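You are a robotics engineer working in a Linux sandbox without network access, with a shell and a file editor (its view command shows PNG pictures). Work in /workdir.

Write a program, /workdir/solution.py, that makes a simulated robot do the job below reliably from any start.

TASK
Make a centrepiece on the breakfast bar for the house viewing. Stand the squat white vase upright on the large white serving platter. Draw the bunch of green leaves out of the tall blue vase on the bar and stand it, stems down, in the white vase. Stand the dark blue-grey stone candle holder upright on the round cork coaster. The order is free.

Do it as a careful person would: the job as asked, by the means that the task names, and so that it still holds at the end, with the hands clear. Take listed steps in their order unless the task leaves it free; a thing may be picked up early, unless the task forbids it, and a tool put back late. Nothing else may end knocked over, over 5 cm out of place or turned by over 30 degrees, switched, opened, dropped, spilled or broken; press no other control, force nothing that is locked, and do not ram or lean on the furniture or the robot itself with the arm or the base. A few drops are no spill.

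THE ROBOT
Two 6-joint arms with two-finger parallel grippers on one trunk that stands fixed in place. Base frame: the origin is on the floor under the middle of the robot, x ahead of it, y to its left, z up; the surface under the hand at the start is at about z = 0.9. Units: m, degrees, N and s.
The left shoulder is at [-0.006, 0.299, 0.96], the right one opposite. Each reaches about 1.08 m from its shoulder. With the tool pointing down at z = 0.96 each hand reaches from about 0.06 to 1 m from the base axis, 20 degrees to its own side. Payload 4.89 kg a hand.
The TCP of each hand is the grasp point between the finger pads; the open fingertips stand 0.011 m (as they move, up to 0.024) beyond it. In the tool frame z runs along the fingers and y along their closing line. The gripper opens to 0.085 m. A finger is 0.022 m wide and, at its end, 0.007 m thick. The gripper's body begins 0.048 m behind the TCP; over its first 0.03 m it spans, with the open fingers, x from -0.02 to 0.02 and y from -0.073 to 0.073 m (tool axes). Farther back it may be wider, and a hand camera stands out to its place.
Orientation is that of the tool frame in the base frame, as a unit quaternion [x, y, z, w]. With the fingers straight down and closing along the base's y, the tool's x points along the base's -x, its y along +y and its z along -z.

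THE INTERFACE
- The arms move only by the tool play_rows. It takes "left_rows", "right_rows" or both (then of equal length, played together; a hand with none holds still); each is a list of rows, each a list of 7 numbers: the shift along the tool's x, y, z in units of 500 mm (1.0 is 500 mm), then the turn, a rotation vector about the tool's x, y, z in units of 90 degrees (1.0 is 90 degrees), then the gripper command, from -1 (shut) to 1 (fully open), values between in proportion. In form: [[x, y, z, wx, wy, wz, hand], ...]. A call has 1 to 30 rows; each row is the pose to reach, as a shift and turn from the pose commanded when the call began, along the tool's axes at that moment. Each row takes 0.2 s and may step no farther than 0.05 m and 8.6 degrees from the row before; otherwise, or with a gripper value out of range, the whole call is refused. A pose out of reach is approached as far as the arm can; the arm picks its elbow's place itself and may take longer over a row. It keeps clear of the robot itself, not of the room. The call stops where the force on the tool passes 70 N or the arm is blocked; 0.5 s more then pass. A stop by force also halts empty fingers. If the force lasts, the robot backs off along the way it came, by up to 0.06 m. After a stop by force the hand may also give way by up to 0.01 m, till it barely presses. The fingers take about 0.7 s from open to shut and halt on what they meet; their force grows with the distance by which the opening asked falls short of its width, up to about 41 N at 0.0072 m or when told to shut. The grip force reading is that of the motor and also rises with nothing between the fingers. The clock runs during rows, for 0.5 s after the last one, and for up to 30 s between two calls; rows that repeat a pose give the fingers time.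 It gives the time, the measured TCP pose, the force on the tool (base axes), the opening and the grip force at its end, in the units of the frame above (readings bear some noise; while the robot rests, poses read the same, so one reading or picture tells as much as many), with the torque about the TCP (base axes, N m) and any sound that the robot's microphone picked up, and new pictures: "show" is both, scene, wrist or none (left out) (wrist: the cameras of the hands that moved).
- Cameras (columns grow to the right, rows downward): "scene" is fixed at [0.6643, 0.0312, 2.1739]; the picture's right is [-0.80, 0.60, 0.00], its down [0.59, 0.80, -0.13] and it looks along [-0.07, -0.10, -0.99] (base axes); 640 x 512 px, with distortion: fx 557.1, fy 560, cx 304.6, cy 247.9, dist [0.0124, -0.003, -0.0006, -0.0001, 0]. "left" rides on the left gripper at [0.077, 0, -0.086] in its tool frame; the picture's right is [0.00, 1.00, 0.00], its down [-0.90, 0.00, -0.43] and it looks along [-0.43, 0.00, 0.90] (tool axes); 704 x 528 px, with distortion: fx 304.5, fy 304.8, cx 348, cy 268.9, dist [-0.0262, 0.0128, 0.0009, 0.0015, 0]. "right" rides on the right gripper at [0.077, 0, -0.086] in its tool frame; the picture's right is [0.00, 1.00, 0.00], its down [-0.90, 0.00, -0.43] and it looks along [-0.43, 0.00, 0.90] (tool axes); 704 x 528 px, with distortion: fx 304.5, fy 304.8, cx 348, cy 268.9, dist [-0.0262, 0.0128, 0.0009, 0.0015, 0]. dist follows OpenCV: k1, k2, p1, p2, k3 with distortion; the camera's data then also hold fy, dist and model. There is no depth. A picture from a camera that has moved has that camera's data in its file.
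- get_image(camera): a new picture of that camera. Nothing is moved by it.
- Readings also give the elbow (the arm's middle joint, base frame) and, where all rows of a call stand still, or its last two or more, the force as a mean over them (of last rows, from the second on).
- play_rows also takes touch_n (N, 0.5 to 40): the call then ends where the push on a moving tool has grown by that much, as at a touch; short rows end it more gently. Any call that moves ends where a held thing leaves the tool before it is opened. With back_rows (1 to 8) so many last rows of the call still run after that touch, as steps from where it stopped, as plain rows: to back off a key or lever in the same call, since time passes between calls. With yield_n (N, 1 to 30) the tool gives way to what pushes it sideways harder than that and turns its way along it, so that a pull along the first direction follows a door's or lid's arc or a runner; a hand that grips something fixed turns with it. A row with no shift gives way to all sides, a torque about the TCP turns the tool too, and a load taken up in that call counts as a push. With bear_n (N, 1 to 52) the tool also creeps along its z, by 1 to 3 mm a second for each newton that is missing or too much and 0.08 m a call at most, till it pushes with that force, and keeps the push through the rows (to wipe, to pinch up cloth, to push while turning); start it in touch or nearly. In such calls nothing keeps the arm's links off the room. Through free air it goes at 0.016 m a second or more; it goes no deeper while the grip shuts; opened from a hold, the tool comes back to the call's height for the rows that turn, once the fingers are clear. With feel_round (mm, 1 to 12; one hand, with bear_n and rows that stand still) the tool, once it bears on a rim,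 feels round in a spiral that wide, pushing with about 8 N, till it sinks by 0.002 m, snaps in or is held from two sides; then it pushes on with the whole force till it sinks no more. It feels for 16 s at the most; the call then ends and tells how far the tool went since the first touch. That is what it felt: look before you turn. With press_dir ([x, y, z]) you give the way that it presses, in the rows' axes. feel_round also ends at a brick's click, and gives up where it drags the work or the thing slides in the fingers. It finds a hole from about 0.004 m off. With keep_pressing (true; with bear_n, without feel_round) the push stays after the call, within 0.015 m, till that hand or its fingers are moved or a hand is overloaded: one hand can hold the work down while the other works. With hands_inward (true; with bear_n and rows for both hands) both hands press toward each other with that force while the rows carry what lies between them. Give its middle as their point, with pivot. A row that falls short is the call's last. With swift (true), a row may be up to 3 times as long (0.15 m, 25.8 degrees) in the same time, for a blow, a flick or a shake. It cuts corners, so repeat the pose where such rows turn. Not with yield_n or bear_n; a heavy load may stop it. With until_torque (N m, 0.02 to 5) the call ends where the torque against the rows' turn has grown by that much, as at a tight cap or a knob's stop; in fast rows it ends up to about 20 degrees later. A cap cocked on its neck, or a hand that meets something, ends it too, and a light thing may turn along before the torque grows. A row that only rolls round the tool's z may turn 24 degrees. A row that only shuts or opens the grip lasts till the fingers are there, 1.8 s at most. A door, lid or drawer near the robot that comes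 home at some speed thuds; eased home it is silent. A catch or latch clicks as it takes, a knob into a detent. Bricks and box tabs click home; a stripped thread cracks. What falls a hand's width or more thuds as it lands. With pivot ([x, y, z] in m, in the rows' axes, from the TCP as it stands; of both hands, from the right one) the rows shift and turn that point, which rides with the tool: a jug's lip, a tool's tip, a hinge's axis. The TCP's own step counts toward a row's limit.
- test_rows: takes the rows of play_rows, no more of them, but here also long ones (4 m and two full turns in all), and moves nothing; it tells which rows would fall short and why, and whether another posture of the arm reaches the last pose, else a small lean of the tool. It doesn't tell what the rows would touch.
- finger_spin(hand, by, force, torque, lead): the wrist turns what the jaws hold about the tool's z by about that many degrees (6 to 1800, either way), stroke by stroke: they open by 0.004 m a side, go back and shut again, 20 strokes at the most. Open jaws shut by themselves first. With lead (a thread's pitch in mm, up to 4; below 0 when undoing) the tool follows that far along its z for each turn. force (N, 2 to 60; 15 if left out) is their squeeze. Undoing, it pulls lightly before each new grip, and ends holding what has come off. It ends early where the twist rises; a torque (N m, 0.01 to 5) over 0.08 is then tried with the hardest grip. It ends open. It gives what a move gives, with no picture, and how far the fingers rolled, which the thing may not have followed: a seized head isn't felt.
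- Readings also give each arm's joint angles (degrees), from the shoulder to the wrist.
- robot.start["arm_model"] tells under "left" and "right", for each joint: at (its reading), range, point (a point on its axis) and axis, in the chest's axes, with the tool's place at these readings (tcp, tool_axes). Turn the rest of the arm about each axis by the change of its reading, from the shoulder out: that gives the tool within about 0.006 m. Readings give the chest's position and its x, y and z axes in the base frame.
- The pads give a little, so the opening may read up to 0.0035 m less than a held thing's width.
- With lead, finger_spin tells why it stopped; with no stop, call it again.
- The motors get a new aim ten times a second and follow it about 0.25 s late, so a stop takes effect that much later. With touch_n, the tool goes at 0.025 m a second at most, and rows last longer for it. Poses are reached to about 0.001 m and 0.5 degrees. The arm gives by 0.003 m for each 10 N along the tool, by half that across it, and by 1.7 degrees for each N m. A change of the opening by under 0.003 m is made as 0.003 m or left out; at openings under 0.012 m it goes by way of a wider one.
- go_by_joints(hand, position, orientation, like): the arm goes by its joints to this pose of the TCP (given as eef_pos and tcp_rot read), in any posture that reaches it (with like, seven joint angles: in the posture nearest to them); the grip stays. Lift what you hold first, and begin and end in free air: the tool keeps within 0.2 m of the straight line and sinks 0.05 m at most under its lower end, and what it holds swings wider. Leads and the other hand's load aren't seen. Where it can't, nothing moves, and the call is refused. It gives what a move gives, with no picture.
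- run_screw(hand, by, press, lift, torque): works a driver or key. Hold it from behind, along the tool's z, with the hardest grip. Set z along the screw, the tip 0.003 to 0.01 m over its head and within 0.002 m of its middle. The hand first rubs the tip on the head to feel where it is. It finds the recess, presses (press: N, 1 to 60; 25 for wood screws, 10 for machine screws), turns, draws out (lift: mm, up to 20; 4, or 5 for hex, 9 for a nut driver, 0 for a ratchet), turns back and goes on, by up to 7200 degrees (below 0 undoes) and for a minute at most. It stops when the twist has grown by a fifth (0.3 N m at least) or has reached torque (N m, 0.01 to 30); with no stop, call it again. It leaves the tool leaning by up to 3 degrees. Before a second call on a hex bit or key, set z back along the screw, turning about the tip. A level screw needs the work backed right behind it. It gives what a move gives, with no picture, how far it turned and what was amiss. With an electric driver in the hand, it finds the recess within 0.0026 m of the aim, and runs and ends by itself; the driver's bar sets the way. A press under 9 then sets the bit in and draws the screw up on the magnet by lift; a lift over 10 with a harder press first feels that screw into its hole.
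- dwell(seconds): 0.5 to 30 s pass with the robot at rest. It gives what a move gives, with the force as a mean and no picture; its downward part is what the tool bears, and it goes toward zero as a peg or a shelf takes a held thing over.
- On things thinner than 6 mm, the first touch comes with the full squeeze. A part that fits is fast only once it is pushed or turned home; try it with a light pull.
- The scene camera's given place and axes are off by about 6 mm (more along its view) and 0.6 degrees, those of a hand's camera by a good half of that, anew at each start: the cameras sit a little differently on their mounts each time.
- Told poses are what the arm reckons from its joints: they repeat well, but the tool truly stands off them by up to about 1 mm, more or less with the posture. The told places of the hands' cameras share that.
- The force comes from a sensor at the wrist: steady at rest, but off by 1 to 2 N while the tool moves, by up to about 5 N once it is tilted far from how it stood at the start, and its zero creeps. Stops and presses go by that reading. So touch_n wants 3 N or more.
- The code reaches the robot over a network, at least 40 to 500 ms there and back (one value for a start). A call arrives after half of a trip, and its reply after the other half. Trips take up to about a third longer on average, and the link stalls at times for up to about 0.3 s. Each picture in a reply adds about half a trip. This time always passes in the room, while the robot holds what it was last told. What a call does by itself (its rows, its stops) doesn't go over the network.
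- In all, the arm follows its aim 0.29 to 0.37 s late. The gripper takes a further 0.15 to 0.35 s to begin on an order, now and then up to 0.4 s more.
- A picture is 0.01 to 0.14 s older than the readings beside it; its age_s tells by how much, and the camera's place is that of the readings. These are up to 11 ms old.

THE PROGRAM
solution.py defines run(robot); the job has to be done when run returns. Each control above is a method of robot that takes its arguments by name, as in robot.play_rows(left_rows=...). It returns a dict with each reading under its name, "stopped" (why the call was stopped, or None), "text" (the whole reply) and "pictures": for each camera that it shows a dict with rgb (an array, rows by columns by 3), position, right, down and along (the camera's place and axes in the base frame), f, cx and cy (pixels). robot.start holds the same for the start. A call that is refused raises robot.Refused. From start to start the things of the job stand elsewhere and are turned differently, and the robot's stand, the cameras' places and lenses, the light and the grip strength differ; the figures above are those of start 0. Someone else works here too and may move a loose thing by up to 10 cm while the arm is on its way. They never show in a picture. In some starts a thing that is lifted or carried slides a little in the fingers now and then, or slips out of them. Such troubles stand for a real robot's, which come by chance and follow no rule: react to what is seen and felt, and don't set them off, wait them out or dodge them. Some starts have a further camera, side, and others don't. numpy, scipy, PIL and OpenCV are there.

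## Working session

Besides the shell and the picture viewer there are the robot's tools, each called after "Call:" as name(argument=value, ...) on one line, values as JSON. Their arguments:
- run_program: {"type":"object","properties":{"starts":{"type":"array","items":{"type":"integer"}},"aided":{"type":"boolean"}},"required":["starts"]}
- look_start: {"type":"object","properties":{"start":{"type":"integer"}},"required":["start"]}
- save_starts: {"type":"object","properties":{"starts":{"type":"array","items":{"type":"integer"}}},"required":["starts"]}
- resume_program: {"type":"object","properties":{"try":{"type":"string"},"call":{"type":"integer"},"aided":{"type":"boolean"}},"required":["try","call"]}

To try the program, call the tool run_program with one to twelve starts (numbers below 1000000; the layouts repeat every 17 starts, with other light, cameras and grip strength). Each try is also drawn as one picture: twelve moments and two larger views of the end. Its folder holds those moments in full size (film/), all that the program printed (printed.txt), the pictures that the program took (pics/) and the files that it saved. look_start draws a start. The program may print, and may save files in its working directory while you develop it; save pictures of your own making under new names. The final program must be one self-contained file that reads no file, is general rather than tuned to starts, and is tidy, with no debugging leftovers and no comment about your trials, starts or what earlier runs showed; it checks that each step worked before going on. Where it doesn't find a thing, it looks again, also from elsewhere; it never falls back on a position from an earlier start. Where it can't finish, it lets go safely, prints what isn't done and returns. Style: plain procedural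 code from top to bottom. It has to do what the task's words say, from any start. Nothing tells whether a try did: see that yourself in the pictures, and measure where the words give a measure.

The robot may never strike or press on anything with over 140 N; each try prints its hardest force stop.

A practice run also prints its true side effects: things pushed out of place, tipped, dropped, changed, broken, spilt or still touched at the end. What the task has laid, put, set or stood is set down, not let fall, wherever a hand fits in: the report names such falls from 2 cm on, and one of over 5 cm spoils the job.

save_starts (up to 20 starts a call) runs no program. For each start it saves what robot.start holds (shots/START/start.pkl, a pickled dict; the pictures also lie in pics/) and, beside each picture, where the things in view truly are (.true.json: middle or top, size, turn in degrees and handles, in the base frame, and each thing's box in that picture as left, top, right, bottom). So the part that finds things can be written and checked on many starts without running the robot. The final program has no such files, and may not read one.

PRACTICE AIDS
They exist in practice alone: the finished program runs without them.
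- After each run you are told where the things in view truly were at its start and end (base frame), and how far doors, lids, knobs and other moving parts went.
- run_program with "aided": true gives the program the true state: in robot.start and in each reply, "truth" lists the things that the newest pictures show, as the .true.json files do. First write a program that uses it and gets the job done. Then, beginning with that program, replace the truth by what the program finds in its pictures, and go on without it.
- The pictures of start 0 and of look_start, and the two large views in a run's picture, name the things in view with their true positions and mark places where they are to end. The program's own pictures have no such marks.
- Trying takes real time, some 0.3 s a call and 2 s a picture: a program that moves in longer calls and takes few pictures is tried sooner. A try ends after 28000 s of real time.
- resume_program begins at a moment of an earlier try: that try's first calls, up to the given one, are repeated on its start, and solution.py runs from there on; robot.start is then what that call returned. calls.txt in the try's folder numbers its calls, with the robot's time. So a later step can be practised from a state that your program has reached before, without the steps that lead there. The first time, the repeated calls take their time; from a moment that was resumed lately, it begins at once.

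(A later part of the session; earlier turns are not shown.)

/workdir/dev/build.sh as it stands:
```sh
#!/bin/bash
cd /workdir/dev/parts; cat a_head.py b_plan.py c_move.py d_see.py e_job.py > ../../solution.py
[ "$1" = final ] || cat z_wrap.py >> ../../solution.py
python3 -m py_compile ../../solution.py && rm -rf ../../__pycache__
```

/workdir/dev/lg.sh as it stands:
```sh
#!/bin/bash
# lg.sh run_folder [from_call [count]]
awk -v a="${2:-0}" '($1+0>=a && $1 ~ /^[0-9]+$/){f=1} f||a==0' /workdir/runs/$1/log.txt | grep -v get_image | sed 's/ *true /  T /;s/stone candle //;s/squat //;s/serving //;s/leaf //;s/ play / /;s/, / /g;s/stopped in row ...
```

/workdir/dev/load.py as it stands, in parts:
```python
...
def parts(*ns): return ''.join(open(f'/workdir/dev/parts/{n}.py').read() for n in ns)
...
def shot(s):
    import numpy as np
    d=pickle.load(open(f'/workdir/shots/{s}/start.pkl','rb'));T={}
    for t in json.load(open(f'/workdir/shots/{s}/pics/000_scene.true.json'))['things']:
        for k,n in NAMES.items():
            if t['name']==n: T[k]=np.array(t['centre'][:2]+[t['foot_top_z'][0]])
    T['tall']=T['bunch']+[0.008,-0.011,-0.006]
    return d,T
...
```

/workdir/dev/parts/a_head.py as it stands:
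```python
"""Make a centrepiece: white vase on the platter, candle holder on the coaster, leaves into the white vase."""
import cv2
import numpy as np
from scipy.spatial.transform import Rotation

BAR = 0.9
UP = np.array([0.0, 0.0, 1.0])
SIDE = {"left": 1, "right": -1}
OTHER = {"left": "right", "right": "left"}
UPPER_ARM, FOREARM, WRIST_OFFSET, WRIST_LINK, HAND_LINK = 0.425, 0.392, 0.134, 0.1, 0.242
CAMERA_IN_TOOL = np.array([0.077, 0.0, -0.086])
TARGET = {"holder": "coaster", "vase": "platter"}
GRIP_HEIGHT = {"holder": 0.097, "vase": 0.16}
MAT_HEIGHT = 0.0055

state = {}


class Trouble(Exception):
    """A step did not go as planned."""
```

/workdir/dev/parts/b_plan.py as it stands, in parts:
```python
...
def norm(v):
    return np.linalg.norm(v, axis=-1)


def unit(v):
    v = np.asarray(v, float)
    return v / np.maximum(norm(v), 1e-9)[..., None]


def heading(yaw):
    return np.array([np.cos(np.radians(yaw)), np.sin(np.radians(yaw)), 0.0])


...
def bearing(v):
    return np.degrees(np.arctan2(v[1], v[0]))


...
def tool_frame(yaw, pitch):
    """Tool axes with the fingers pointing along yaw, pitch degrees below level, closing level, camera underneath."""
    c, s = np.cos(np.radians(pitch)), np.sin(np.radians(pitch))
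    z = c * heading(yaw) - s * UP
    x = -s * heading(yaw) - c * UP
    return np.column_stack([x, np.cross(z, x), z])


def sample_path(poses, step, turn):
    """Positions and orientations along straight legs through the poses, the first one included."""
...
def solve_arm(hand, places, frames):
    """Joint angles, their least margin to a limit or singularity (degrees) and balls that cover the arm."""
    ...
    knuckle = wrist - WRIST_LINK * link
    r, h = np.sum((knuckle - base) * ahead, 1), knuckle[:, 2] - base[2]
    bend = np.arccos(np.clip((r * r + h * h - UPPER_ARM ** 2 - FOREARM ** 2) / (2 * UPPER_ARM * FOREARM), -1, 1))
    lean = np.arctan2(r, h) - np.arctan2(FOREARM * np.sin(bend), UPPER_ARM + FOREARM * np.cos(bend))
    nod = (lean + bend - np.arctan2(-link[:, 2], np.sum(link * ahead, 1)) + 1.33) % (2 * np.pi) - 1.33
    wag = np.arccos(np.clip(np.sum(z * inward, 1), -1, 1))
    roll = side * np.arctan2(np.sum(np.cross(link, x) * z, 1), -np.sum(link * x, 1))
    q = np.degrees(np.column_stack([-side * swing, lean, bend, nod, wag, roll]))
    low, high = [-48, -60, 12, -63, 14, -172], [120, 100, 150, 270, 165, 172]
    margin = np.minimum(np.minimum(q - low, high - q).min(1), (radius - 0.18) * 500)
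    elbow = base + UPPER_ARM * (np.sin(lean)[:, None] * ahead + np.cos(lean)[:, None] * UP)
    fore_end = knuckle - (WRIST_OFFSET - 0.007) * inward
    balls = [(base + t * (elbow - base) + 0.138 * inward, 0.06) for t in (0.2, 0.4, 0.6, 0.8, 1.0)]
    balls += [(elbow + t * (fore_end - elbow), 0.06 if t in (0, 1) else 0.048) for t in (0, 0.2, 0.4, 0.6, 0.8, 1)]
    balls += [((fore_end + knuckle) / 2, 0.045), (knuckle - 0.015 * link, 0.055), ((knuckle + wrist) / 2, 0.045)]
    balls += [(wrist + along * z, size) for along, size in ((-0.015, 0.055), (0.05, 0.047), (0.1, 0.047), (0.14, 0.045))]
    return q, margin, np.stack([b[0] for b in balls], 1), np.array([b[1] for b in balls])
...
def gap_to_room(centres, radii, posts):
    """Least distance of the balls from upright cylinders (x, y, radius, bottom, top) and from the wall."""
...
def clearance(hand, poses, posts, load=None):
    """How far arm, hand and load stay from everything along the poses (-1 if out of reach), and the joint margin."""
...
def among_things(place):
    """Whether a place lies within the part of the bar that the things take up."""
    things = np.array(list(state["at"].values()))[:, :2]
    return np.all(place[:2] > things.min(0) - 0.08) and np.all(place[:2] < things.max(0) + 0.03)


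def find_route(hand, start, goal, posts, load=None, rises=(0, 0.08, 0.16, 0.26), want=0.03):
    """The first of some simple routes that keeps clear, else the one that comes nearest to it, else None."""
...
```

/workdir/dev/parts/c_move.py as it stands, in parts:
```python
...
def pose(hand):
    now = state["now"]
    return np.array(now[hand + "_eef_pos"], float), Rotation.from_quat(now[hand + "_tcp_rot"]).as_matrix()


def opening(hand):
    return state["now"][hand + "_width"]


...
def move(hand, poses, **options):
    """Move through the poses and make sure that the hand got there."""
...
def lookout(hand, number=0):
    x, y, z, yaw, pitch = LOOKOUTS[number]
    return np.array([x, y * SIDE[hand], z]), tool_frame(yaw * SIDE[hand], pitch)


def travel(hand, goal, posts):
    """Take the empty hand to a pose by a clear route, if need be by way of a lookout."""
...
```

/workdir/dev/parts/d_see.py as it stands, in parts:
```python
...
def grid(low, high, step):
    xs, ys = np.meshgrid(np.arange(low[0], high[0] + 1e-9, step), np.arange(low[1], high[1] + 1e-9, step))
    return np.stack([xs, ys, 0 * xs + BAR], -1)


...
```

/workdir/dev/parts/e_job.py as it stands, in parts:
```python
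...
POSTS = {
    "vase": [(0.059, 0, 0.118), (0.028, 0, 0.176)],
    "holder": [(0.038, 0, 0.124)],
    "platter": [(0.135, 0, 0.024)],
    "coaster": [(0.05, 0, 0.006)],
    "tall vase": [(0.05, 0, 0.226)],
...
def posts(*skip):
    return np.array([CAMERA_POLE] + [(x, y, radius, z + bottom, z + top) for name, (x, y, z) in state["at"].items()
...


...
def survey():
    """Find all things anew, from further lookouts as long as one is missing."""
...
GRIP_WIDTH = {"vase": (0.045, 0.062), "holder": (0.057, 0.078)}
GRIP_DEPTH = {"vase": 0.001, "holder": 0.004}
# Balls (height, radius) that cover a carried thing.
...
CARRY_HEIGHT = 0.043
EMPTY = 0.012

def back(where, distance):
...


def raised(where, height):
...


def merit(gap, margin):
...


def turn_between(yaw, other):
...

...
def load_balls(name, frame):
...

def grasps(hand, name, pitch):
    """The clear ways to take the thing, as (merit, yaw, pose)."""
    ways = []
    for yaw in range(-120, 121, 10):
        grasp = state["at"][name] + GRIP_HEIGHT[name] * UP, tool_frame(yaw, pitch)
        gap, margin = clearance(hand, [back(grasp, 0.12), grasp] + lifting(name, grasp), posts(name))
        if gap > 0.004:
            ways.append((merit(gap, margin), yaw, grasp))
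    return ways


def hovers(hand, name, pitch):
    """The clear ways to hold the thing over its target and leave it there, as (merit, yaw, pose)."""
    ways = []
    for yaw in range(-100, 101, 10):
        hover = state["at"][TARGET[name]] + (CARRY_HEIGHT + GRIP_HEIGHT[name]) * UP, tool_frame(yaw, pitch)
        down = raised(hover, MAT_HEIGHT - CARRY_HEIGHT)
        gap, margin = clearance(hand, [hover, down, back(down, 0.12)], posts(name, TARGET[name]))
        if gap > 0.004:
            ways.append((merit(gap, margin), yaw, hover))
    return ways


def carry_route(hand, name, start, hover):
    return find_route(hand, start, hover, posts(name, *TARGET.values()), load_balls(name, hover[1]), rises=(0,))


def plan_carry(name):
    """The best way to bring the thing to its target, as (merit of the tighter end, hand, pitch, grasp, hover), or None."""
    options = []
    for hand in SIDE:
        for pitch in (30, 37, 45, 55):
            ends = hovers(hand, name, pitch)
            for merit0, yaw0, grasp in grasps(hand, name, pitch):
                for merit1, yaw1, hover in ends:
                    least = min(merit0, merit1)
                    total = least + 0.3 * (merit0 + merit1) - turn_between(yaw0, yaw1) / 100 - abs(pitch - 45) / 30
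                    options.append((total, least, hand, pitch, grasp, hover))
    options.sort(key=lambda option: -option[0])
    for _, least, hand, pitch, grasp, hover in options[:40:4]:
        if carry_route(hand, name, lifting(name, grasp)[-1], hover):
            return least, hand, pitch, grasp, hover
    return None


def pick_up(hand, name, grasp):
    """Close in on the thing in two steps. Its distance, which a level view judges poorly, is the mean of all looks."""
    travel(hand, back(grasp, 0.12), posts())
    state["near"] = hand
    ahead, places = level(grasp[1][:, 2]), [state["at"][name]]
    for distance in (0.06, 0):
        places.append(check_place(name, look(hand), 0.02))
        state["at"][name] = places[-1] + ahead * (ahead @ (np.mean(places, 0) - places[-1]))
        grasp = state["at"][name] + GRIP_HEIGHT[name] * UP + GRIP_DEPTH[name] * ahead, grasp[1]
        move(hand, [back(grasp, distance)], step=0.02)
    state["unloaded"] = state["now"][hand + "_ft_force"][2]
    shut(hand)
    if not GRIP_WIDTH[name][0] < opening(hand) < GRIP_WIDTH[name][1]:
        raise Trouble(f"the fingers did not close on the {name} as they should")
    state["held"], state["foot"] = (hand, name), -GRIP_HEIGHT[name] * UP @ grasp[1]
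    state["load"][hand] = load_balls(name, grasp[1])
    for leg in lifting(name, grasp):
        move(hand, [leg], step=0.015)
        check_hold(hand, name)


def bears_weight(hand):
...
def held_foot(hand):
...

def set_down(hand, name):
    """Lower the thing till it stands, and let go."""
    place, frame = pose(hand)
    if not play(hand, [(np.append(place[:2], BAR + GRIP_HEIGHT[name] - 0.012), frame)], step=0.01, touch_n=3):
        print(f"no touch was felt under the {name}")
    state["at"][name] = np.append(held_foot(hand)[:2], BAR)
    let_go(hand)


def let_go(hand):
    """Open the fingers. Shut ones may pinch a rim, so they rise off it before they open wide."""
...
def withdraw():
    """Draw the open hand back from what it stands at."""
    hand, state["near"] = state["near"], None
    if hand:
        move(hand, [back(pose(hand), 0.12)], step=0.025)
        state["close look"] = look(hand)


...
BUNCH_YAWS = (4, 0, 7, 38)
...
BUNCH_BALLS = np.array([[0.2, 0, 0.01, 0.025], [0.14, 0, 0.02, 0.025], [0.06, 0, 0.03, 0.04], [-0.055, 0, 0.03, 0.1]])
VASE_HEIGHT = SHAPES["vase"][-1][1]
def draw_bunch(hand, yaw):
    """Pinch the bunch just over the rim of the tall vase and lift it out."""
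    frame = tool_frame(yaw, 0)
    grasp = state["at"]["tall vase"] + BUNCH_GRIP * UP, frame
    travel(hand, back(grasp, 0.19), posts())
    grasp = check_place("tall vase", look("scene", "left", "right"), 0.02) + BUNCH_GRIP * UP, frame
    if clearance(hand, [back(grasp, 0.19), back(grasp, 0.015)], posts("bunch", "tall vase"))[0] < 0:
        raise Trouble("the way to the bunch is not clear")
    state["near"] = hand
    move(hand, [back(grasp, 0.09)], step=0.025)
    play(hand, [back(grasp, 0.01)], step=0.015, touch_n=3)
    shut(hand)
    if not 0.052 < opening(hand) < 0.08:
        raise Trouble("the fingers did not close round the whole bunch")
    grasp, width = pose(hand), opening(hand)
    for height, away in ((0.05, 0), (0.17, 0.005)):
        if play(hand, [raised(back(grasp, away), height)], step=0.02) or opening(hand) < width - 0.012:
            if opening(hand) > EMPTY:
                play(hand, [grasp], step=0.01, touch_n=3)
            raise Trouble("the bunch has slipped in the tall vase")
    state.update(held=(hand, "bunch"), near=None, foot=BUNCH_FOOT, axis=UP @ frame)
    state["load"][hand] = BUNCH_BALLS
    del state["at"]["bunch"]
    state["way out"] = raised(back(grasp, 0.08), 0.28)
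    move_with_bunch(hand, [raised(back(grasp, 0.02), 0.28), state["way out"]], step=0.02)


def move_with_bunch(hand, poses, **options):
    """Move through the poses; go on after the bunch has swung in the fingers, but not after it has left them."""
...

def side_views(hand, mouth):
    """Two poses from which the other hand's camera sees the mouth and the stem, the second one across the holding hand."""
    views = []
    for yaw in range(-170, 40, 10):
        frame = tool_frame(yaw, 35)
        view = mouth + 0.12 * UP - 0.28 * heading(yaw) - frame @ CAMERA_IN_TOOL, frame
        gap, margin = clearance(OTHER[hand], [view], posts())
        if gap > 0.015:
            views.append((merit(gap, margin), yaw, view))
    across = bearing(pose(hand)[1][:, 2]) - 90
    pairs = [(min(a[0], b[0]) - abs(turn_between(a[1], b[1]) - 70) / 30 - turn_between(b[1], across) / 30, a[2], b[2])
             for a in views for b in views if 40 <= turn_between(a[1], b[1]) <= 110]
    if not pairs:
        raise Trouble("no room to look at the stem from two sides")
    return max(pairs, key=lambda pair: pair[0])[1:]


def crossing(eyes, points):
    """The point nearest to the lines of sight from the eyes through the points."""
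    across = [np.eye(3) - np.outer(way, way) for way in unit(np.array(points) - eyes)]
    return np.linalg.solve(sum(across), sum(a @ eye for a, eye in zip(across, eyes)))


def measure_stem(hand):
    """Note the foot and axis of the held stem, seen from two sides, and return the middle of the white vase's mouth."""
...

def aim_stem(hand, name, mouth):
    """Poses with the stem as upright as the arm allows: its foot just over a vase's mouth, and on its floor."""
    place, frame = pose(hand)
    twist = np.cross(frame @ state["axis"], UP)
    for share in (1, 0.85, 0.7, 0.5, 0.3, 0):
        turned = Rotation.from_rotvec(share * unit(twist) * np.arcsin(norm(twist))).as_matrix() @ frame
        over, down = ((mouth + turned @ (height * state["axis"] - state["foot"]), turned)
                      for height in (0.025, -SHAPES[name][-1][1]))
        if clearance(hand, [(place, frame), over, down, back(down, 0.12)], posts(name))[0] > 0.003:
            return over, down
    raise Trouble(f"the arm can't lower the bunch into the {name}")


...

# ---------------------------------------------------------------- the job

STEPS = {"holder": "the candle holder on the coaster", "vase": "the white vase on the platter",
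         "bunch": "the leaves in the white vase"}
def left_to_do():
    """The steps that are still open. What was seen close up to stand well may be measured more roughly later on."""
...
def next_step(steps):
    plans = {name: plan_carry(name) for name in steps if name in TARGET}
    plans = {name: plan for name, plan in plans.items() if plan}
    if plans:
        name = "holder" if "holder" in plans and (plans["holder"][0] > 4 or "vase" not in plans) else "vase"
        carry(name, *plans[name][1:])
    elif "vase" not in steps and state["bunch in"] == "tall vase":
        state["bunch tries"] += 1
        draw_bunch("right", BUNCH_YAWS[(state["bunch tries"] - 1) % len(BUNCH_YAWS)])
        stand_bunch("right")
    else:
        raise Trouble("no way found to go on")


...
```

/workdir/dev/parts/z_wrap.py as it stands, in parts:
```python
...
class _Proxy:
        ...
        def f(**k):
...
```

```bash
cd /workdir/dev; python3 - <<'E'
def rep(a,b,n=1):
    global s
    assert s.count(a)==n,(a,s.count(a))
    s=s.replace(a,b)
def between(a,b,new):
    global s
    i=s.index(a);j=s.index(b,i) if b else len(s);s=s[:i]+new+s[j:]
p='parts/b_plan.py';s=open(p).read()
rep("[120, 100, 150, 270, 165, 172]","[120, 100, 158, 271, 165, 172]")
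open(p,'w').write(s)
p='parts/e_job.py';s=open(p).read()
rep('''    state["way out"] = raised(back(grasp, 0.08), 0.28)
    move_with_bunch(hand, [raised(back(grasp, 0.02), 0.28), state["way out"]], step=0.02)
''','''    move_with_bunch(hand, [raised(back(grasp, away), 0.28) for away in (0.02, 0.08)], step=0.02)
''')
rep('''    return max(pairs, key=lambda pair: pair[0])[1:]
''','''    pairs.sort(key=lambda pair: -pair[0])
    return pairs[5 * state["stem tries"] % len(pairs)][1:]
''')
between('def aim_stem','# ---------------------------------------------------------------- the job','''def aim_stem(hand, mouth):
    """Poses with the stem as upright as the arm allows: its foot just over the mouth, and on the vase's floor."""
    place, frame = pose(hand)
    twist = np.cross(frame @ state["axis"], UP)
    for share in (1, 0.85, 0.7, 0.5, 0.3, 0):
        turned = Rotation.from_rotvec(share * unit(twist) * np.arcsin(norm(twist))).as_matrix() @ frame
        over, down = ((mouth + turned @ (height * state["axis"] - state["foot"]), turned)
                      for height in (0.025, -VASE_HEIGHT))
        if clearance(hand, [(place, frame), over, down, back(down, WITHDRAWAL)], posts("vase"))[0] > 0.003:
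            return over, down
    raise Trouble("the arm can't lower the bunch into the white vase")


def hover_with_bunch(hand):
    """Bring the bunch over the white vase, from the side that leaves the arm the most room, also to tilt the hand."""
    options = []
    for yaw in range(-40, 121, 5):
        frame = tool_frame(yaw, 0)
        hover = state["at"]["vase"] + (VASE_HEIGHT + 0.05) * UP - frame @ state["foot"], frame
        downs = [(hover[0] - (VASE_HEIGHT + 0.05) * UP, tool_frame(yaw, pitch)) for pitch in (0, -6, -12)]
        rooms = [clearance(hand, [hover, down, back(down, WITHDRAWAL)], posts("vase")) for down in downs]
        if rooms[0][0] > 0.004:
            options.append((sum(merit(*room) for room in rooms if room[0] > 0) - abs(yaw - 20) / 30, hover))
    for _, hover in sorted(options, key=lambda option: -option[0])[:8]:
        route = find_route(hand, pose(hand), raised(hover, 0.03), posts(), BUNCH_BALLS)
        if route:
            move_with_bunch(hand, route[1:] + [hover], step=0.025, turn=5)
            return
    raise Trouble("no clear route for the bunch")


def stand_bunch(hand):
    """Line the stem up with the white vase's mouth till a new look agrees, lower it in and leave it there."""
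    state["stem tries"] += 1
    travel(OTHER[hand], lookout(OTHER[hand]), posts())
    hover_with_bunch(hand)
    for _ in range(5):
        mouth = measure_stem(hand)
        over, down = aim_stem(hand, mouth)
        lined_up = norm((held_foot(hand) - mouth)[:2]) < 0.012 and norm(over[0] - pose(hand)[0]) < 0.025
        move_with_bunch(hand, [over], step=0.015, turn=3)
        if lined_up:
            play(hand, [down], step=0.01, touch_n=3)
            if norm(pose(hand)[0] - down[0]) < 0.05 or opening(hand) < EMPTY:
                let_go(hand)
                state["at"]["bunch"], state["near"] = state["at"]["vase"] + 0.006 * UP, hand
                return
            move_with_bunch(hand, [over], step=0.015)
    raise Trouble("the stem does not go into the white vase")


def lay_bunch_down(hand):
    """Lay the bunch on a free part of the bar."""
    travel(OTHER[hand], lookout(OTHER[hand]), posts())
    places = [(spot + 0.12 * UP, tool_frame(yaw, 90)) for spot in grid((0.4, -0.3), (0.7, 0.1), 0.1).reshape(-1, 3)
              for yaw in (0, 45, 90, 135) if among_things(spot - 0.2 * heading(yaw))]
    for place in sorted(places, key=lambda place: -clearance(hand, [place], posts(), BUNCH_BALLS)[0])[:5]:
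        route = find_route(hand, pose(hand), place, posts(), BUNCH_BALLS)
        if route:
            move_with_bunch(hand, route[1:], step=0.02, turn=4)
            play(hand, [raised(place, -0.1)], step=0.01, touch_n=3)
            let_go(hand)
            state["near"] = hand
            return
    raise Trouble("no room to lay the bunch down")


''')
rep('''        move(hand, [back(pose(hand), 0.12)], step=0.025)''','''        move(hand, [back(pose(hand), WITHDRAWAL)], step=0.025)''')
rep('''[hover, down, back(down, 0.12)], posts(name, TARGET[name]))''','''[hover, down, back(down, WITHDRAWAL)], posts(name, TARGET[name]))''')
rep('''EMPTY = 0.012''','''WITHDRAWAL = 0.11
EMPTY = 0.012''')
rep('''    set_down(hand, name)
    withdraw()


# ---''','''    set_down(hand, name)


# ---''')
between('''        state["bunch tries"] += 1''','',
'''        draw_bunch("right", BUNCH_YAWS[state["draw tries"] % len(BUNCH_YAWS)])
    else:
        raise Trouble("no way found to go on")


def free_hands(place_bunch):
    """Put down what is held and draw the hand back."""
    hand, name = state["held"] or (state["near"], None)
    if name == "bunch" and opening(hand) > EMPTY:
        place_bunch(hand)
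    elif name in TARGET and (opening(hand) > EMPTY or bears_weight(hand)):
        set_down(hand, name)
    elif hand and state["grip"][hand] < 1:
        let_go(hand)
    withdraw()


def run(robot):
    start = robot.start
    shoulders = {hand: np.add(start["chest position"], start["arm_model"][hand]["point"][0]) for hand in SIDE}
    state.update({"robot": robot, "now": start, "shoulder": shoulders, "at": {}, "bar tone": {}, "wall corner": None,
                  "grip": dict.fromkeys(SIDE, 1), "load": dict.fromkeys(SIDE), "held": None, "near": None,
                  "draw tries": 0, "stem tries": -1, "placed": set()})
    for camera in ("scene", "left", "right"):
        prepare(start["pictures"][camera], camera)
    steps = list(STEPS)
    for _ in range(12):
        try:
            free_hands(stand_bunch)
            survey()
            steps = left_to_do()
            if not steps:
                print("The centrepiece is done.")
                return
            next_step(steps)
        except (Trouble, robot.Refused) as trouble:
            print(trouble)
    try:
        free_hands(lay_bunch_down)
    except (Trouble, robot.Refused) as trouble:
        print(trouble)
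    print("Not done, or not seen to be done: " + "; ".join(STEPS[step] for step in steps))
''')
rep('''    state["near"] = hand
    move(hand, [back(grasp, 0.09)], step=0.025)''','''    state["near"] = hand
    state["draw tries"] += 1
    move(hand, [back(grasp, 0.09)], step=0.025)''')
open(p,'w').write(s)
E
./build.sh
cat > dry.py <<'E'
"""dry.py seeds: kinematic dry run of the job code with fake perception on the 17 layouts"""
import sys,os; sys.path.insert(0,'/workdir/dev')
from load import *
exec(parts('a_head','b_plan','c_move','d_see','e_job'))
class R:
    class Refused(Exception): pass
def setpose(h,w): state['now'][h+'_eef_pos']=w[0].copy();state['now'][h+'_tcp_rot']=Rotation.from_matrix(w[1]).as_quat()
def play(hand,poses,step=0.04,turn=7,touch_n=0):
    pl,fr=sample_path([pose(hand)]+poses,0.02,5);q,m,_,_=solve_arm(hand,pl,fr)
    if m.min()<-1.5: msgs.append(f'LIMIT {hand} {q[m.argmin()].round()}')
    w=poses[-1];held=state['held']
    if touch_n and held and held[1] in TARGET: w=np.append(w[0][:2],BAR+0.006+GRIP_HEIGHT[held[1]]),w[1]
    elif touch_n and not held: w=back(w,0.012)
    setpose(hand,w);n[0]+=1;return 'touch' if touch_n else None
def set_grip(hand,*c):
    state['grip'][hand]=c[-1]
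    if c[-1]==-1:
        k=min(('vase','holder','bunch'),key=lambda k:norm(pose(hand)[0]-TR[k]-GRIP_HEIGHT.get(k,0.24)*UP));G[0]=k
        state['now'][hand+'_width']={'vase':0.054,'holder':0.067,'bunch':0.068}[k];state['now'][hand+'_ft_force']=[0,0,-5]
    else:
        if G[0]=='bunch': TR['bunch']=TR['vase']+0.006*UP
        elif G[0]: TR[G[0]]=pose(hand)[0]-GRIP_HEIGHT[G[0]]*UP
        G[0]=None;state['now'][hand+'_width']=0.085;state['now'][hand+'_ft_force']=[0,0,0]
def look(*cams,**k): return [{'position':pose(c)[0]+pose(c)[1]@CAMERA_IN_TOOL if c in SIDE else np.zeros(3)} for c in cams]
def prepare(*a,**k): pass
def hide(p,*a): return p
def noise(s=0.004): return np.append(rng.normal(size=2)*s,0)
def locate_near(name,*a):
    if name==mv[0] and state['near']:
        for _ in range(200):
            p=TR[name]+rng.uniform(0.05,0.1)*heading(rng.uniform(0,360));r=POSTS[name][0][0]
            if gap_to_room((p+0.012*UP)[None],np.array([r]),posts(name,'bunch'))>0.01 and p[1]>TR['tall vase'][1]-0.09: TR[name]=p;break
        mv[0]=None
    return TR[name]+noise(0.003),1
def fit(p,n,foot,*a,**k): return foot,1
def find_all(P,found):
    for k in POSTS: state['at'][k]=TR[k]+noise();found.add(k)
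    state['bunch in']='vase' if norm(TR['bunch']-TR['vase'])<0.05 else 'tall vase'
def find_wall(P): state['wall corner']=(TR['tall vase']+noise(0.007))[:2]+[0.073,0.156]
def sight_stem(p,m):
    pl,fr=pose('right');ax=fr@Rotation.from_rotvec(np.radians(tilt)).apply([-1,0,0]);return pl+fr@[0,0,0.02]-0.228*ax,ax,1
def print(*a): msgs.append(str(a[0])[:44])
import builtins
for seed in range(int(sys.argv[1]),int(sys.argv[2])):
  for s in range(17):
    rng=np.random.default_rng(seed*100+s);d,TR=shot(s);TR['tall vase']=TR.pop('tall');msgs=[];G=[None];n=[0];state.clear()
    mv=[None if seed==0 else rng.choice(['vase','holder'])];m0=mv[0];tilt=[rng.normal()*3,-rng.uniform(2,15),0]
    R.start=dict(d,pictures=dict.fromkeys(('scene','left','right')));t=time.time();run(R)
    msgs=[m for m in msgs if 'has moved' not in m]
    if msgs!=['The centrepiece is done.'] or time.time()-t>25: builtins.print(seed,s,m0,n[0],round(time.time()-t),list(dict.fromkeys(msgs)),{k:TR[k][:2].round(3).tolist() for k in ('vase','holder')},flush=True)
  builtins.print('seed',seed,'over',flush=True)
E
cd ..; (timeout 560 python3 dev/dry.py 0 2 > /tmp/d0.txt 2>&1 & timeout 560 python3 dev/dry.py 2 4 > /tmp/d1.txt 2>&1; wait); cat /tmp/d0.txt /tmp/d1.txt
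```

```text
seed 0 over
1 10 holder 84 18 ['no clear route for the left hand', 'The centrepiece is done.'] {'vase': [0.374, 0.146], 'holder': [0.454, 0.558]}
1 13 vase 59 2 ['LIMIT left [ 20.  73.  10. 142.  81.  -5.]', 'The centrepiece is done.'] {'vase': [0.45, -0.102], 'holder': [0.519, 0.345]}
1 14 vase 67 3 ['no way found to go on', 'The centrepiece is done.'] {'vase': [0.435, 0.04], 'holder': [0.516, 0.557]}
seed 1 over
2 10 vase 66 4 ['no clear route for the left hand', 'The centrepiece is done.'] {'vase': [0.377, 0.148], 'holder': [0.454, 0.547]}
seed 2 over
3 10 vase 88 20 ['no clear route for the left hand', 'The centrepiece is done.'] {'vase': [0.374, 0.154], 'holder': [0.451, 0.551]}
seed 3 over
```

```bash
cd /workdir; cat > /tmp/dbg.py <<'E'
import sys
src=open('/workdir/dev/dry.py').read()
src=src.replace("import builtins\n","""import builtins
_tr=travel
def travel(hand,goal,P):
    try: _tr(hand,goal,P)
    except Trouble:
        B=builtins.print;f=lambda w:(w[0].round(2),round(bearing(w[1][:,2])),solve_arm(hand,w[0][None],w[1][None])[0].round(),np.round(clearance(hand,[w],P),3))
        B('from',*f(pose(hand)));B('to',*f(goal));B('right',pose('right')[0].round(2),bearing(pose('right')[1][:,2]));B([find_route(hand,a,b,P) is not None for a,b in ((pose(hand),lookout(hand)),(lookout(hand),goal))])
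        pl,fr=sample_path([pose(hand),goal],0.04,12);q,m,_,_=solve_arm(hand,pl,fr)
        for a,b,c in zip(q,pl,fr): B(a.round(),np.round(clearance(hand,[(b,c)],P),3))
        raise SystemExit
""").replace("for s in range(17)","for s in [int(sys.argv[3])]")
exec(src)
E
python3 /tmp/dbg.py 1 2 10;python3 /tmp/dbg.py 2 3 10
```

```text
from [0.35 0.3  1.22] -80 [[ -48.  -32.  107.   34.   50. -143.]] [0.072 0.336]
to [0.2  0.18 1.22] -10 [[ 65. -45. 131. 125. 132.  39.]] [ 0.042 14.586]
right [0.35 0.13 1.34] 30.00402122910611
[True, False]
[ -48.  -32.  107.   34.   50. -143.] [0.072 0.336]
[ -57.  -44.  111.   28.   48. -141.] [-1. -1.]
[ -93.  -59.  109.   -1.   66. -162.] [-1. -1.]
[ -63.  -65.  114.   25.   39. -119.] [-1. -1.]
[-16. -73. 132. 102.  52. -34.] [-1. -1.]
[ 31. -61. 135. 129.  98.   6.] [-1. -1.]
[ 65. -45. 131. 125. 132.  39.] [ 0.042 14.586]
from [0.36 0.31 1.22] -80 [[ -48.  -30.  106.   35.   49. -143.]] [0.069 0.488]
to [0.21 0.17 1.22] -10 [[ 64. -44. 130. 127. 131.  38.]] [ 0.031 15.911]
right [0.36 0.14 1.34] 29.99316669041498
[True, False]
[ -48.  -30.  106.   35.   49. -143.] [0.069 0.488]
[ -55.  -42.  111.   30.   47. -139.] [-1. -1.]
[ -78.  -56.  111.   10.   54. -149.] [-1. -1.]
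[ -66.  -65.  113.   22.   40. -124.] [-1. -1.]
[-20. -73. 131.  98.  49. -38.] [-1. -1.]
[ 31. -60. 135. 130.  98.   5.] [-1. -1.]
[ 64. -44. 130. 127. 131.  38.] [ 0.031 15.911]
```

```bash
cd /workdir/dev; python3 - <<'E'
def rep(a,b,n=1):
    global s
    assert s.count(a)==n,(a,s.count(a))
    s=s.replace(a,b)
def between(a,b,new):
    global s
    i=s.index(a);j=s.index(b,i) if b else len(s);s=s[:i]+new+s[j:]
p='parts/e_job.py';s=open(p).read()
between('def side_views','def crossing','''def side_views(hand, mouth):
    """Two poses from which the other hand's camera sees mouth and stem; each new try at the job takes another pair."""
    other, views = OTHER[hand], []
    for yaw in range(-170, 40, 10):
        frame = tool_frame(yaw, 35)
        view = mouth + 0.12 * UP - 0.28 * heading(yaw) - frame @ CAMERA_IN_TOOL, frame
        gap, margin = clearance(other, [view], posts())
        if gap > 0.015:
            views.append((merit(gap, margin), yaw, view))
    across = bearing(pose(hand)[1][:, 2]) - 90
    pairs = [(min(a[0], b[0]) - abs(turn_between(a[1], b[1]) - 70) / 30 - turn_between(b[1], across) / 30, a[2], b[2])
             for a in views for b in views
             if 40 <= turn_between(a[1], b[1]) <= 110 and clearance(other, [a[2], b[2]], posts())[0] > 0.01]
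    pairs.sort(key=lambda pair: -pair[0])
    skip = 5 * state["stem tries"] % max(len(pairs), 1)
    for _, first, second in (pairs[skip:] + pairs[:skip])[:12]:
        if find_route(other, pose(other), first, posts()):
            return first, second
    raise Trouble("no room to look at the stem from two sides")


''')
open(p,'w').write(s)
E
./build.sh; cd ..;  (timeout 560 python3 dev/dry.py 0 5 > /tmp/d0.txt 2>&1 & timeout 560 python3 dev/dry.py 5 10 > /tmp/d1.txt 2>&1; wait); cat /tmp/d0.txt /tmp/d1.txt | cut -c1-230
```

```text
seed 0 over
1 13 vase 59 2 ['LIMIT left [ 20.  73.  10. 142.  81.  -5.]', 'The centrepiece is done.'] {'vase': [0.45, -0.102], 'holder': [0.519, 0.345]}
1 14 vase 67 3 ['no way found to go on', 'The centrepiece is done.'] {'vase': [0.435, 0.04], 'holder': [0.516, 0.557]}
seed 1 over
seed 2 over
seed 3 over
seed 4 over
seed 5 over
6 15 holder 65 3 ['no way found to go on', 'LIMIT left [ 15.  72.   9. 132.  52. -26.]', 'The centrepiece is done.'] {'vase': [0.44, -0.038], 'holder': [0.423, 0.454]}
seed 6 over
seed 7 over
seed 8 over
seed 9 over
```

```bash
cd /workdir/dev; python3 - <<'E'
def rep(a,b,n=1):
    global s
    assert s.count(a)==n,(a,s.count(a))
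    s=s.replace(a,b)
p='parts/e_job.py';s=open(p).read()
rep('''        for pitch in (30, 37, 45, 55):''','''        for pitch in PITCHES[name]:''')
rep('''GRIP_DEPTH = {''','''PITCHES = {"vase": (5, 20, 30, 37, 45, 55), "holder": (30, 37, 45, 55)}
GRIP_DEPTH = {''')
rep('''def grasps(''','''def carried(name):
    """The thing and what rides in it."""
    return [name] + ["bunch"] * (state["bunch in"] == name)


def grasps(''')
rep("posts(name, TARGET[name]))","posts(*carried(name), TARGET[name]))")
rep('''    return find_route(hand, start, hover, posts(name, *TARGET.values()), load_balls(name, hover[1]), rises=(0,))''','''    around = posts(*carried(name), *TARGET.values())
    return find_route(hand, start, hover, around, load_balls(name, hover[1]), rises=(0,))''')
rep('''    state["at"][name] = np.append(held_foot(hand)[:2], BAR)
''','''    state["at"].update(dict.fromkeys(carried(name), np.append(held_foot(hand)[:2], BAR)))
''')
open(p,'w').write(s)
E
./build.sh; cd ..;  (timeout 560 python3 dev/dry.py 1 2 > /tmp/d0.txt 2>&1 & timeout 560 python3 dev/dry.py 6 7 > /tmp/d1.txt 2>&1; wait); cat /tmp/d0.txt /tmp/d1.txt | cut -c1-230
```

```text
seed 1 over
6 15 holder 65 5 ['no way found to go on', 'The centrepiece is done.'] {'vase': [0.44, -0.038], 'holder': [0.423, 0.454]}
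seed 6 over
```

Call:
run_program(starts=[27,29,30,33,34,35,36,37,38,39,40,41], aided=true)

```text
start 27: the program ran to its end; ended at 214 s after 119 calls; force stops 0; side effects: none; picture: runs/019_start27/film.png
truly, at the start (base frame, m): stone candle holder middle [0.684, -0.222, 0.962], turned -68.0 degrees; coaster middle [0.45, 0.553, 0.903], turned 64.0 degrees; squat vase middle [0.658, 0.044, 0.988], turned -99.0 degrees; serving platter middle [0.375, 0.146, 0.912], turned -100.0 degrees; leaf bunch middle [0.75, -0.27, 1.092], turned -90.0 degrees; white vase top [0.658, 0.044, 0.906], turned -99.0 degrees
truly, at the end (base frame, m): stone candle holder middle [0.443, 0.57, 0.968], turned 29.0 degrees; coaster middle [0.447, 0.562, 0.903], turned 67.0 degrees; squat vase middle [0.378, 0.135, 0.993], turned -100.0 degrees; serving platter middle [0.375, 0.146, 0.912], turned -100.0 degrees; leaf bunch middle [0.368, 0.142, 1.104], turned -69.0 degrees
truly, parts that move: kettle switch turns from 0 (shut) to 14 (open) degrees: 0 at the start, 0 to 0 on the way, 0 at the end
holder has moved by 0.069 m
The centrepiece is done.

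start 29: the program ran to its end; ended at 221 s after 119 calls; force stops 0; side effects: none; picture: runs/019_start29/film.png
truly, at the start (base frame, m): stone candle holder middle [0.684, -0.322, 0.962], turned -68.0 degrees; coaster middle [0.443, 0.483, 0.903], turned -94.0 degrees; squat vase middle [0.768, -0.24, 0.988], turned -90.0 degrees; serving platter middle [0.59, 0.022, 0.912], turned 71.0 degrees; leaf bunch middle [0.75, -0.37, 1.092], turned -90.0 degrees; tealight middle [0.56, 0.24, 0.908], turned -90.0 degrees
truly, at the end (base frame, m): stone candle holder middle [0.444, 0.482, 0.968], turned 3.0 degrees; coaster middle [0.443, 0.483, 0.903], turned -94.0 degrees; squat vase middle [0.59, 0.02, 0.993], turned -90.0 degrees; serving platter middle [0.59, 0.022, 0.912], turned 71.0 degrees; leaf bunch middle [0.584, 0.029, 1.104], turned -85.0 degrees
truly, parts that move: kettle switch turns from 0 (shut) to 14 (open) degrees: 0 at the start, 0 to 0 on the way, 0 at the end
holder has moved by 0.065 m
The centrepiece is done.

start 30: the program ran to its end; ended at 191 s after 106 calls; force stops 0; side effects: none; picture: runs/019_start30/film.png
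truly, at the start (base frame, m): stone candle holder middle [0.734, -0.272, 0.962], turned -68.0 degrees; coaster middle [0.518, 0.341, 0.903], turned 98.0 degrees; squat vase middle [0.888, -0.084, 0.988], turned -5.0 degrees; serving platter middle [0.448, -0.101, 0.912], turned 24.0 degrees; leaf bunch middle [0.8, -0.32, 1.092], turned -90.0 degrees
truly, at the end (base frame, m): stone candle holder middle [0.513, 0.335, 0.968], turned -7.0 degrees; coaster middle [0.518, 0.341, 0.903], turned 97.0 degrees; squat vase middle [0.444, -0.104, 0.993], turned -4.0 degrees; serving platter middle [0.448, -0.101, 0.912], turned 24.0 degrees; leaf bunch middle [0.438, -0.095, 1.105], turned -85.0 degrees
The centrepiece is done.

start 33: the program ran to its end; ended at 185 s after 110 calls; force stops 0; side effects: none; picture: runs/019_start33/film.png
truly, at the start (base frame, m): stone candle holder middle [0.684, -0.322, 0.962], turned -68.0 degrees; coaster middle [0.46, 0.44, 0.903], turned -151.0 degrees; squat vase middle [0.779, -0.162, 0.988], turned -173.0 degrees; serving platter middle [0.454, 0.01, 0.912], turned -96.0 degrees; leaf bunch middle [0.75, -0.37, 1.092], turned -90.0 degrees; white vase top [0.779, -0.162, 0.906], turned -173.0 degrees
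truly, at the end (base frame, m): stone candle holder middle [0.447, 0.433, 0.968], turned 13.0 degrees; coaster middle [0.46, 0.44, 0.903], turned -151.0 degrees; squat vase middle [0.453, 0.008, 0.993], turned -173.0 degrees; serving platter middle [0.454, 0.01, 0.912], turned -96.0 degrees; leaf bunch middle [0.445, 0.016, 1.104], turned -75.0 degrees
truly, parts that move: kettle switch turns from 0 (shut) to 14 (open) degrees: 0 at the start, 0 to 0 on the way, 0 at the end
The centrepiece is done.

start 34: the program ran to its end; ended at 179 s after 106 calls; force stops 0; side effects: none; picture: runs/019_start34/film.png
truly, at the start (base frame, m): stone candle holder middle [0.684, -0.322, 0.962], turned -68.0 degrees; coaster middle [0.418, 0.405, 0.903], turned -119.0 degrees; squat vase middle [0.924, -0.093, 0.988], turned 112.0 degrees; serving platter middle [0.677, -0.057, 0.912], turned -94.0 degrees; leaf bunch middle [0.75, -0.37, 1.092], turned -90.0 degrees; white vase top [0.924, -0.093, 0.906], turned 112.0 degrees; tealight middle [0.56, 0.24, 0.908], turned -90.0 degrees
truly, at the end (base frame, m): stone candle holder middle [0.421, 0.406, 0.968], turned 10.0 degrees; coaster middle [0.417, 0.404, 0.903], turned -119.0 degrees; squat vase middle [0.681, -0.057, 0.993], turned 112.0 degrees; serving platter middle [0.677, -0.057, 0.912], turned -94.0 degrees; leaf bunch middle [0.678, -0.047, 1.105], turned -95.0 degrees
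The centrepiece is done.

start 35: the program ran to its end; ended at 213 s after 115 calls; force stops 0; side effects: none; picture: runs/019_start35/film.png
truly, at the start (base frame, m): stone candle holder middle [0.684, -0.272, 0.962], turned -68.0 degrees; coaster middle [0.392, 0.504, 0.903], turned 117.0 degrees; squat vase middle [0.65, -0.015, 0.988], turned -15.0 degrees; serving platter middle [0.377, 0.021, 0.912], turned -65.0 degrees; leaf bunch middle [0.75, -0.32, 1.092], turned -90.0 degrees
truly, at the end (base frame, m): stone candle holder middle [0.4, 0.511, 0.968], turned 25.0 degrees; coaster middle [0.392, 0.503, 0.903], turned 118.0 degrees; squat vase middle [0.379, 0.016, 0.993], turned -14.0 degrees; serving platter middle [0.377, 0.021, 0.912], turned -65.0 degrees; leaf bunch middle [0.372, 0.022, 1.105], turned -76.0 degrees
vase has moved by 0.067 m
The centrepiece is done.

start 36: the program ran to its end; ended at 302 s after 144 calls; force stops 0; side effects: none; picture: runs/019_start36/film.png
truly, at the start (base frame, m): stone candle holder middle [0.734, -0.272, 0.962], turned -68.0 degrees; coaster middle [0.555, 0.416, 0.903], turned 24.0 degrees; squat vase middle [0.771, -0.095, 0.988], turned -40.0 degrees; serving platter middle [0.49, -0.07, 0.912], turned -156.0 degrees; leaf bunch middle [0.8, -0.32, 1.092], turned -90.0 degrees
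truly, at the end (base frame, m): stone candle holder middle [0.559, 0.422, 0.968], turned -9.0 degrees; coaster middle [0.555, 0.417, 0.903], turned 24.0 degrees; squat vase middle [0.496, -0.063, 0.993], turned -28.0 degrees; serving platter middle [0.49, -0.07, 0.912], turned -156.0 degrees; leaf bunch middle [0.491, -0.053, 1.104], turned -90.0 degrees
truly, parts that move: kettle switch turns from 0 (shut) to 14 (open) degrees: 0 at the start, 0 to 0 on the way, 0 at the end
vase has moved by 0.083 m
The centrepiece is done.

start 37: the program ran to its end; ended at 250 s after 132 calls; force stops 0; side effects: none; picture: runs/019_start37/film.png
truly, at the start (base frame, m): stone candle holder middle [0.684, -0.272, 0.962], turned -68.0 degrees; coaster middle [0.501, 0.495, 0.903], turned 59.0 degrees; squat vase middle [0.857, -0.018, 0.988], turned -173.0 degrees; serving platter middle [0.433, -0.018, 0.912], turned -100.0 degrees; leaf bunch middle [0.75, -0.32, 1.092], turned -90.0 degrees
truly, at the end (base frame, m): stone candle holder middle [0.502, 0.506, 0.968], turned 10.0 degrees; coaster middle [0.501, 0.495, 0.903], turned 59.0 degrees; squat vase middle [0.433, -0.02, 0.993], turned -173.0 degrees; serving platter middle [0.433, -0.018, 0.912], turned -100.0 degrees; leaf bunch middle [0.426, -0.013, 1.105], turned -78.0 degrees
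truly, parts that move: kettle switch turns from 0 (shut) to 14 (open) degrees: 0 at the start, 0 to 0 on the way, 0 at the end
holder has slipped
The centrepiece is done.

start 38: the program ran to its end; ended at 189 s after 106 calls; force stops 0; side effects: none; picture: runs/019_start38/film.png
truly, at the start (base frame, m): stone candle holder middle [0.684, -0.222, 0.962], turned -68.0 degrees; coaster middle [0.456, 0.4, 0.903], turned 122.0 degrees; squat vase middle [0.738, 0.022, 0.988], turned 67.0 degrees; serving platter middle [0.458, 0.005, 0.912], turned 82.0 degrees; leaf bunch middle [0.75, -0.27, 1.092], turned -90.0 degrees; white vase top [0.738, 0.022, 0.906], turned 67.0 degrees
truly, at the end (base frame, m): stone candle holder middle [0.457, 0.401, 0.968], turned 1.0 degrees; coaster middle [0.456, 0.4, 0.903], turned 122.0 degrees; squat vase middle [0.457, -0.001, 0.993], turned 67.0 degrees; serving platter middle [0.458, 0.005, 0.912], turned 82.0 degrees; leaf bunch middle [0.448, 0.007, 1.104], turned -76.0 degrees
The centrepiece is done.

start 39: the program ran to its end; ended at 176 s after 106 calls; force stops 0; side effects: none; picture: runs/019_start39/film.png
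truly, at the start (base frame, m): stone candle holder middle [0.684, -0.222, 0.962], turned -68.0 degrees; coaster middle [0.374, 0.41, 0.903], turned 97.0 degrees; squat vase middle [0.735, -0.028, 0.988], turned 19.0 degrees; serving platter middle [0.451, -0.007, 0.912], turned 73.0 degrees; leaf bunch middle [0.75, -0.27, 1.092], turned -90.0 degrees
truly, at the end (base frame, m): stone candle holder middle [0.371, 0.41, 0.968], turned 22.0 degrees; coaster middle [0.375, 0.41, 0.903], turned 97.0 degrees; squat vase middle [0.447, -0.011, 0.993], turned 18.0 degrees; serving platter middle [0.451, -0.007, 0.912], turned 73.0 degrees; leaf bunch middle [0.439, -0.003, 1.104], turned -78.0 degrees
The centrepiece is done.

start 40: the program ran to its end; ended at 193 s after 106 calls; force stops 0; side effects: none; picture: runs/019_start40/film.png
truly, at the start (base frame, m): stone candle holder middle [0.734, -0.272, 0.962], turned -68.0 degrees; coaster middle [0.498, 0.292, 0.903], turned 25.0 degrees; squat vase middle [0.917, 0.017, 0.988], turned -59.0 degrees; serving platter middle [0.608, -0.055, 0.912], turned 93.0 degrees; leaf bunch middle [0.8, -0.32, 1.092], turned -90.0 degrees
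truly, at the end (base frame, m): stone candle holder middle [0.506, 0.299, 0.968], turned -21.0 degrees; coaster middle [0.498, 0.292, 0.903], turned 25.0 degrees; squat vase middle [0.603, -0.05, 0.993], turned -58.0 degrees; serving platter middle [0.608, -0.055, 0.912], turned 93.0 degrees; leaf bunch middle [0.599, -0.04, 1.105], turned -92.0 degrees
The centrepiece is done.

start 41: the program ran to its end; ended at 212 s after 110 calls; force stops 0; side effects: none; picture: runs/019_start41/film.png
truly, at the start (base frame, m): stone candle holder middle [0.684, -0.222, 0.962], turned -68.0 degrees; coaster middle [0.444, 0.603, 0.903], turned -116.0 degrees; squat vase middle [0.849, -0.033, 0.988], turned 58.0 degrees; serving platter middle [0.497, 0.078, 0.912], turned 90.0 degrees; leaf bunch middle [0.75, -0.27, 1.092], turned -90.0 degrees
truly, at the end (base frame, m): stone candle holder middle [0.441, 0.603, 0.968], turned 42.0 degrees; coaster middle [0.444, 0.603, 0.903], turned -116.0 degrees; squat vase middle [0.494, 0.08, 0.993], turned 58.0 degrees; serving platter middle [0.497, 0.078, 0.912], turned 90.0 degrees; leaf bunch middle [0.487, 0.087, 1.104], turned -76.0 degrees
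truly, parts that move: kettle switch turns from 0 (shut) to 14 (open) degrees: 0 at the start, 0 to 0 on the way, 0 at the end
The centrepiece is done.
```

```bash
cd /workdir; cp -r dev/parts dev/parts_v019; W=110 dev/lg.sh 019_start27 0 400 | grep -v "# locate [vtp]\|# map\|# plan" | grep -B34 -A8 -m1 "touch STOP"; echo == 33; dev/lg.sh 019_start33 0 400 | grep "locate coaster\|locate holder"; W=110 dev/lg.sh 019_start33 0 400 | grep -B7 -A3 -m1 "touch STOP"
```

```text
24 53.3 left 6 [0.5813 -0.2779 1.0403] F [-2.0 0.3 -5.0] w 0.0655 33.7   
  T holder [0.583 -0.278 1.005] -73.0 1 0.942
   # check_hold foot [577 -277 939] err [-6 1 -4]
26 55.7 left 7 [0.5649 -0.1742 1.0403] F [-1.6 -0.3 -5.2] w 0.0655 33.5   
  T holder [0.567 -0.174 1.005] -60.0 1 0.942
   # check_hold foot [560 -175 939] err [-7 -1 -4]
28 58.2 left 7 [0.5482 -0.0705 1.0393] F [-1.0 -1.0 -5.3] w 0.0655 33.0   
  T holder [0.55 -0.07 1.004] -48.0 1 0.941
  T tealight [0.56 0.34 0.908] -90.0 0 0.9
   # check_hold foot [546 -72 938] err [-4 -2 -4]
30 60.6 left 7 [0.5331 0.0321 1.0408] F [-1.4 0.1 -6.7] w 0.0651 32.3   
  T holder [0.537 0.035 1.002] -38.0 3 0.938
   # check_hold foot [534 33 939] err [-3 -2 -1]
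32 63.1 left 7 [0.5161 0.1358 1.0404] F [-0.1 -1.0 -6.1] w 0.0655 34.0   
  T holder [0.524 0.146 0.994] -26.0 7 0.927
   # check_hold foot [524 146 925] err [0 0 -7]
34 65.5 left 7 [0.4997 0.2399 1.0508] F [0.1 -0.2 -6.6] w 0.0655 33.5   
  T holder [0.505 0.251 1.004] -13.0 7 0.937
   # check_hold foot [507 255 936] err [2 4 -6]
36 68.0 left 7 [0.483 0.3421 1.051] F [-0.1 -1.2 -7.0] w 0.0655 33.3   
  T holder [0.486 0.354 1.005] -1.0 7 0.937
   # check_hold foot [487 358 938] err [1 4 -5]
38 70.4 left 7 [0.4663 0.4469 1.0488] F [1.2 -1.2 -7.0] w 0.0655 33.6   
  T holder [0.467 0.465 1.001] 12.0 11 0.931
  T holder [0.467 0.465 1.0] 12.0 11 0.931
   # check_hold foot [467 463 938] err [0 -2 0]
40 72.8 left 7 [0.4498 0.5496 1.0472] F [2.0 -1.8 -7.1] w 0.0655 33.7   
  T holder [0.446 0.567 0.999] 25.0 12 0.929
  T holder [0.447 0.567 0.999] 25.0 12 0.929
   # check_hold foot [446 567 936] err [-1 0 -1]
  T holder [0.446 0.567 0.999] 25.0 12 0.929
   # locate coaster [454 549 900] err [4 -4] q 0.32 [0.05 0.16 0.16 0.06]
44 75.3 left 3 [0.4535 0.5321 1.0473] F [2.0 -0.6 -7.4] w 0.0655 34.2   
  T holder [0.45 0.55 0.999] 24.0 11 0.929
45 77.3 left 9 [0.4536 0.5315 1.0221] F [1.6 -0.1 -6.4] w 0.0655 34.1  touch STOP touch
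  T holder [0.45 0.548 0.974] 24.0 11 0.904
  T coaster [0.45 0.552 0.903] 64.0 0 0.9
46 78.9 left 2 [0.4539 0.5323 1.0223] F [1.7 -0.8 -1.5] w 0.0853 0.1   
  T holder [0.443 0.57 0.968] 29.0 0 0.906
  T coaster [0.447 0.562 0.903] 67.0 0 0.9
47 81.0 left 7 [0.467 0.455 1.1001] F [1.8 -0.3 -1.0] w 0.0853 0.0   
49 86.0 left 20 [0.4196 0.3797 1.3796] F [-1.4 -0.6 0.9] w 0.0853 0.1   
50 87.1 right 2 [0.42 -0.3796 1.3805] F [0.3 -0.6 -1.5] w 0.0853 0.0   
== 33
   # locate holder [680 -315 900] err [-4 7] q 0.81 [0.39 0.36 0.42]
   # locate coaster [454 443 900] err [-6 3] q 0.89 [0.44 0.45 0.27]
   # locate holder [685 -317 900] err [1 5] q 0.45 [0.45]
   # locate holder [687 -317 900] err [3 5] q 0.43 [0.43]
   # locate coaster [466 449 900] err [6 9] q 0.23 [0.17 0.06 0.04 0.0]
   # locate holder [449 443 906] err [2 10] q 0.85 [0.41 0.38 0.45 0.12]
   # locate coaster [454 441 900] err [-6 1] q 0.12 [-0.03 0.1 0.0 0.02]
   # locate coaster [454 442 900] err [-6 2] q 0.12 [-0.02 0.1 0.0 0.02]
   # locate holder [440 435 905] err [-7 2] q 0.81 [0.0 0.38 0.43 0.13]
   # locate coaster [876 587 900] err [416 147] q 0.27 [0.0 -0.06 0.0 0.27]
   # locate coaster [454 442 900] err [-6 2] q 0.24 [0.0 0.13 0.11 0.04]
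   # locate holder [441 435 905] err [-6 2] q 0.85 [0.05 0.39 0.46 0.0]
   # locate coaster [455 442 900] err [-5 2] q 0.22 [0.0 0.13 0.09 0.0]
   # locate coaster [455 442 900] err [-5 2] q 0.22 [0.0 0.13 0.08 0.0]
31 44.4 right 6 [0.4548 0.4428 1.0414] F [0.7 -3.7 -9.3] w 0.0668 24.8   
  T holder [0.455 0.443 1.006] 13.0 0 0.943
   # check_hold foot [463 453 935] err [8 10 -9]
  T holder [0.456 0.443 1.006] 13.0 0 0.944
   # locate coaster [466 449 900] err [6 9] q 0.23 [0.17 0.06 0.04 0.0]
35 46.4 right 3 [0.446 0.433 1.0413] F [1.0 -3.2 -9.3] w 0.0668 24.9   
  T holder [0.446 0.433 1.006] 13.0 0 0.943
36 48.9 right 8 [0.4463 0.4333 1.0036] F [0.1 -3.2 -5.9] w 0.0668 24.9  touch STOP touch
  T holder [0.447 0.434 0.968] 13.0 0 0.906
37 50.4 right 2 [0.4462 0.4334 1.0036] F [0.8 -3.0 -2.8] w 0.0852 0.1   
  T holder [0.447 0.433 0.968] 13.0 0 0.906
```

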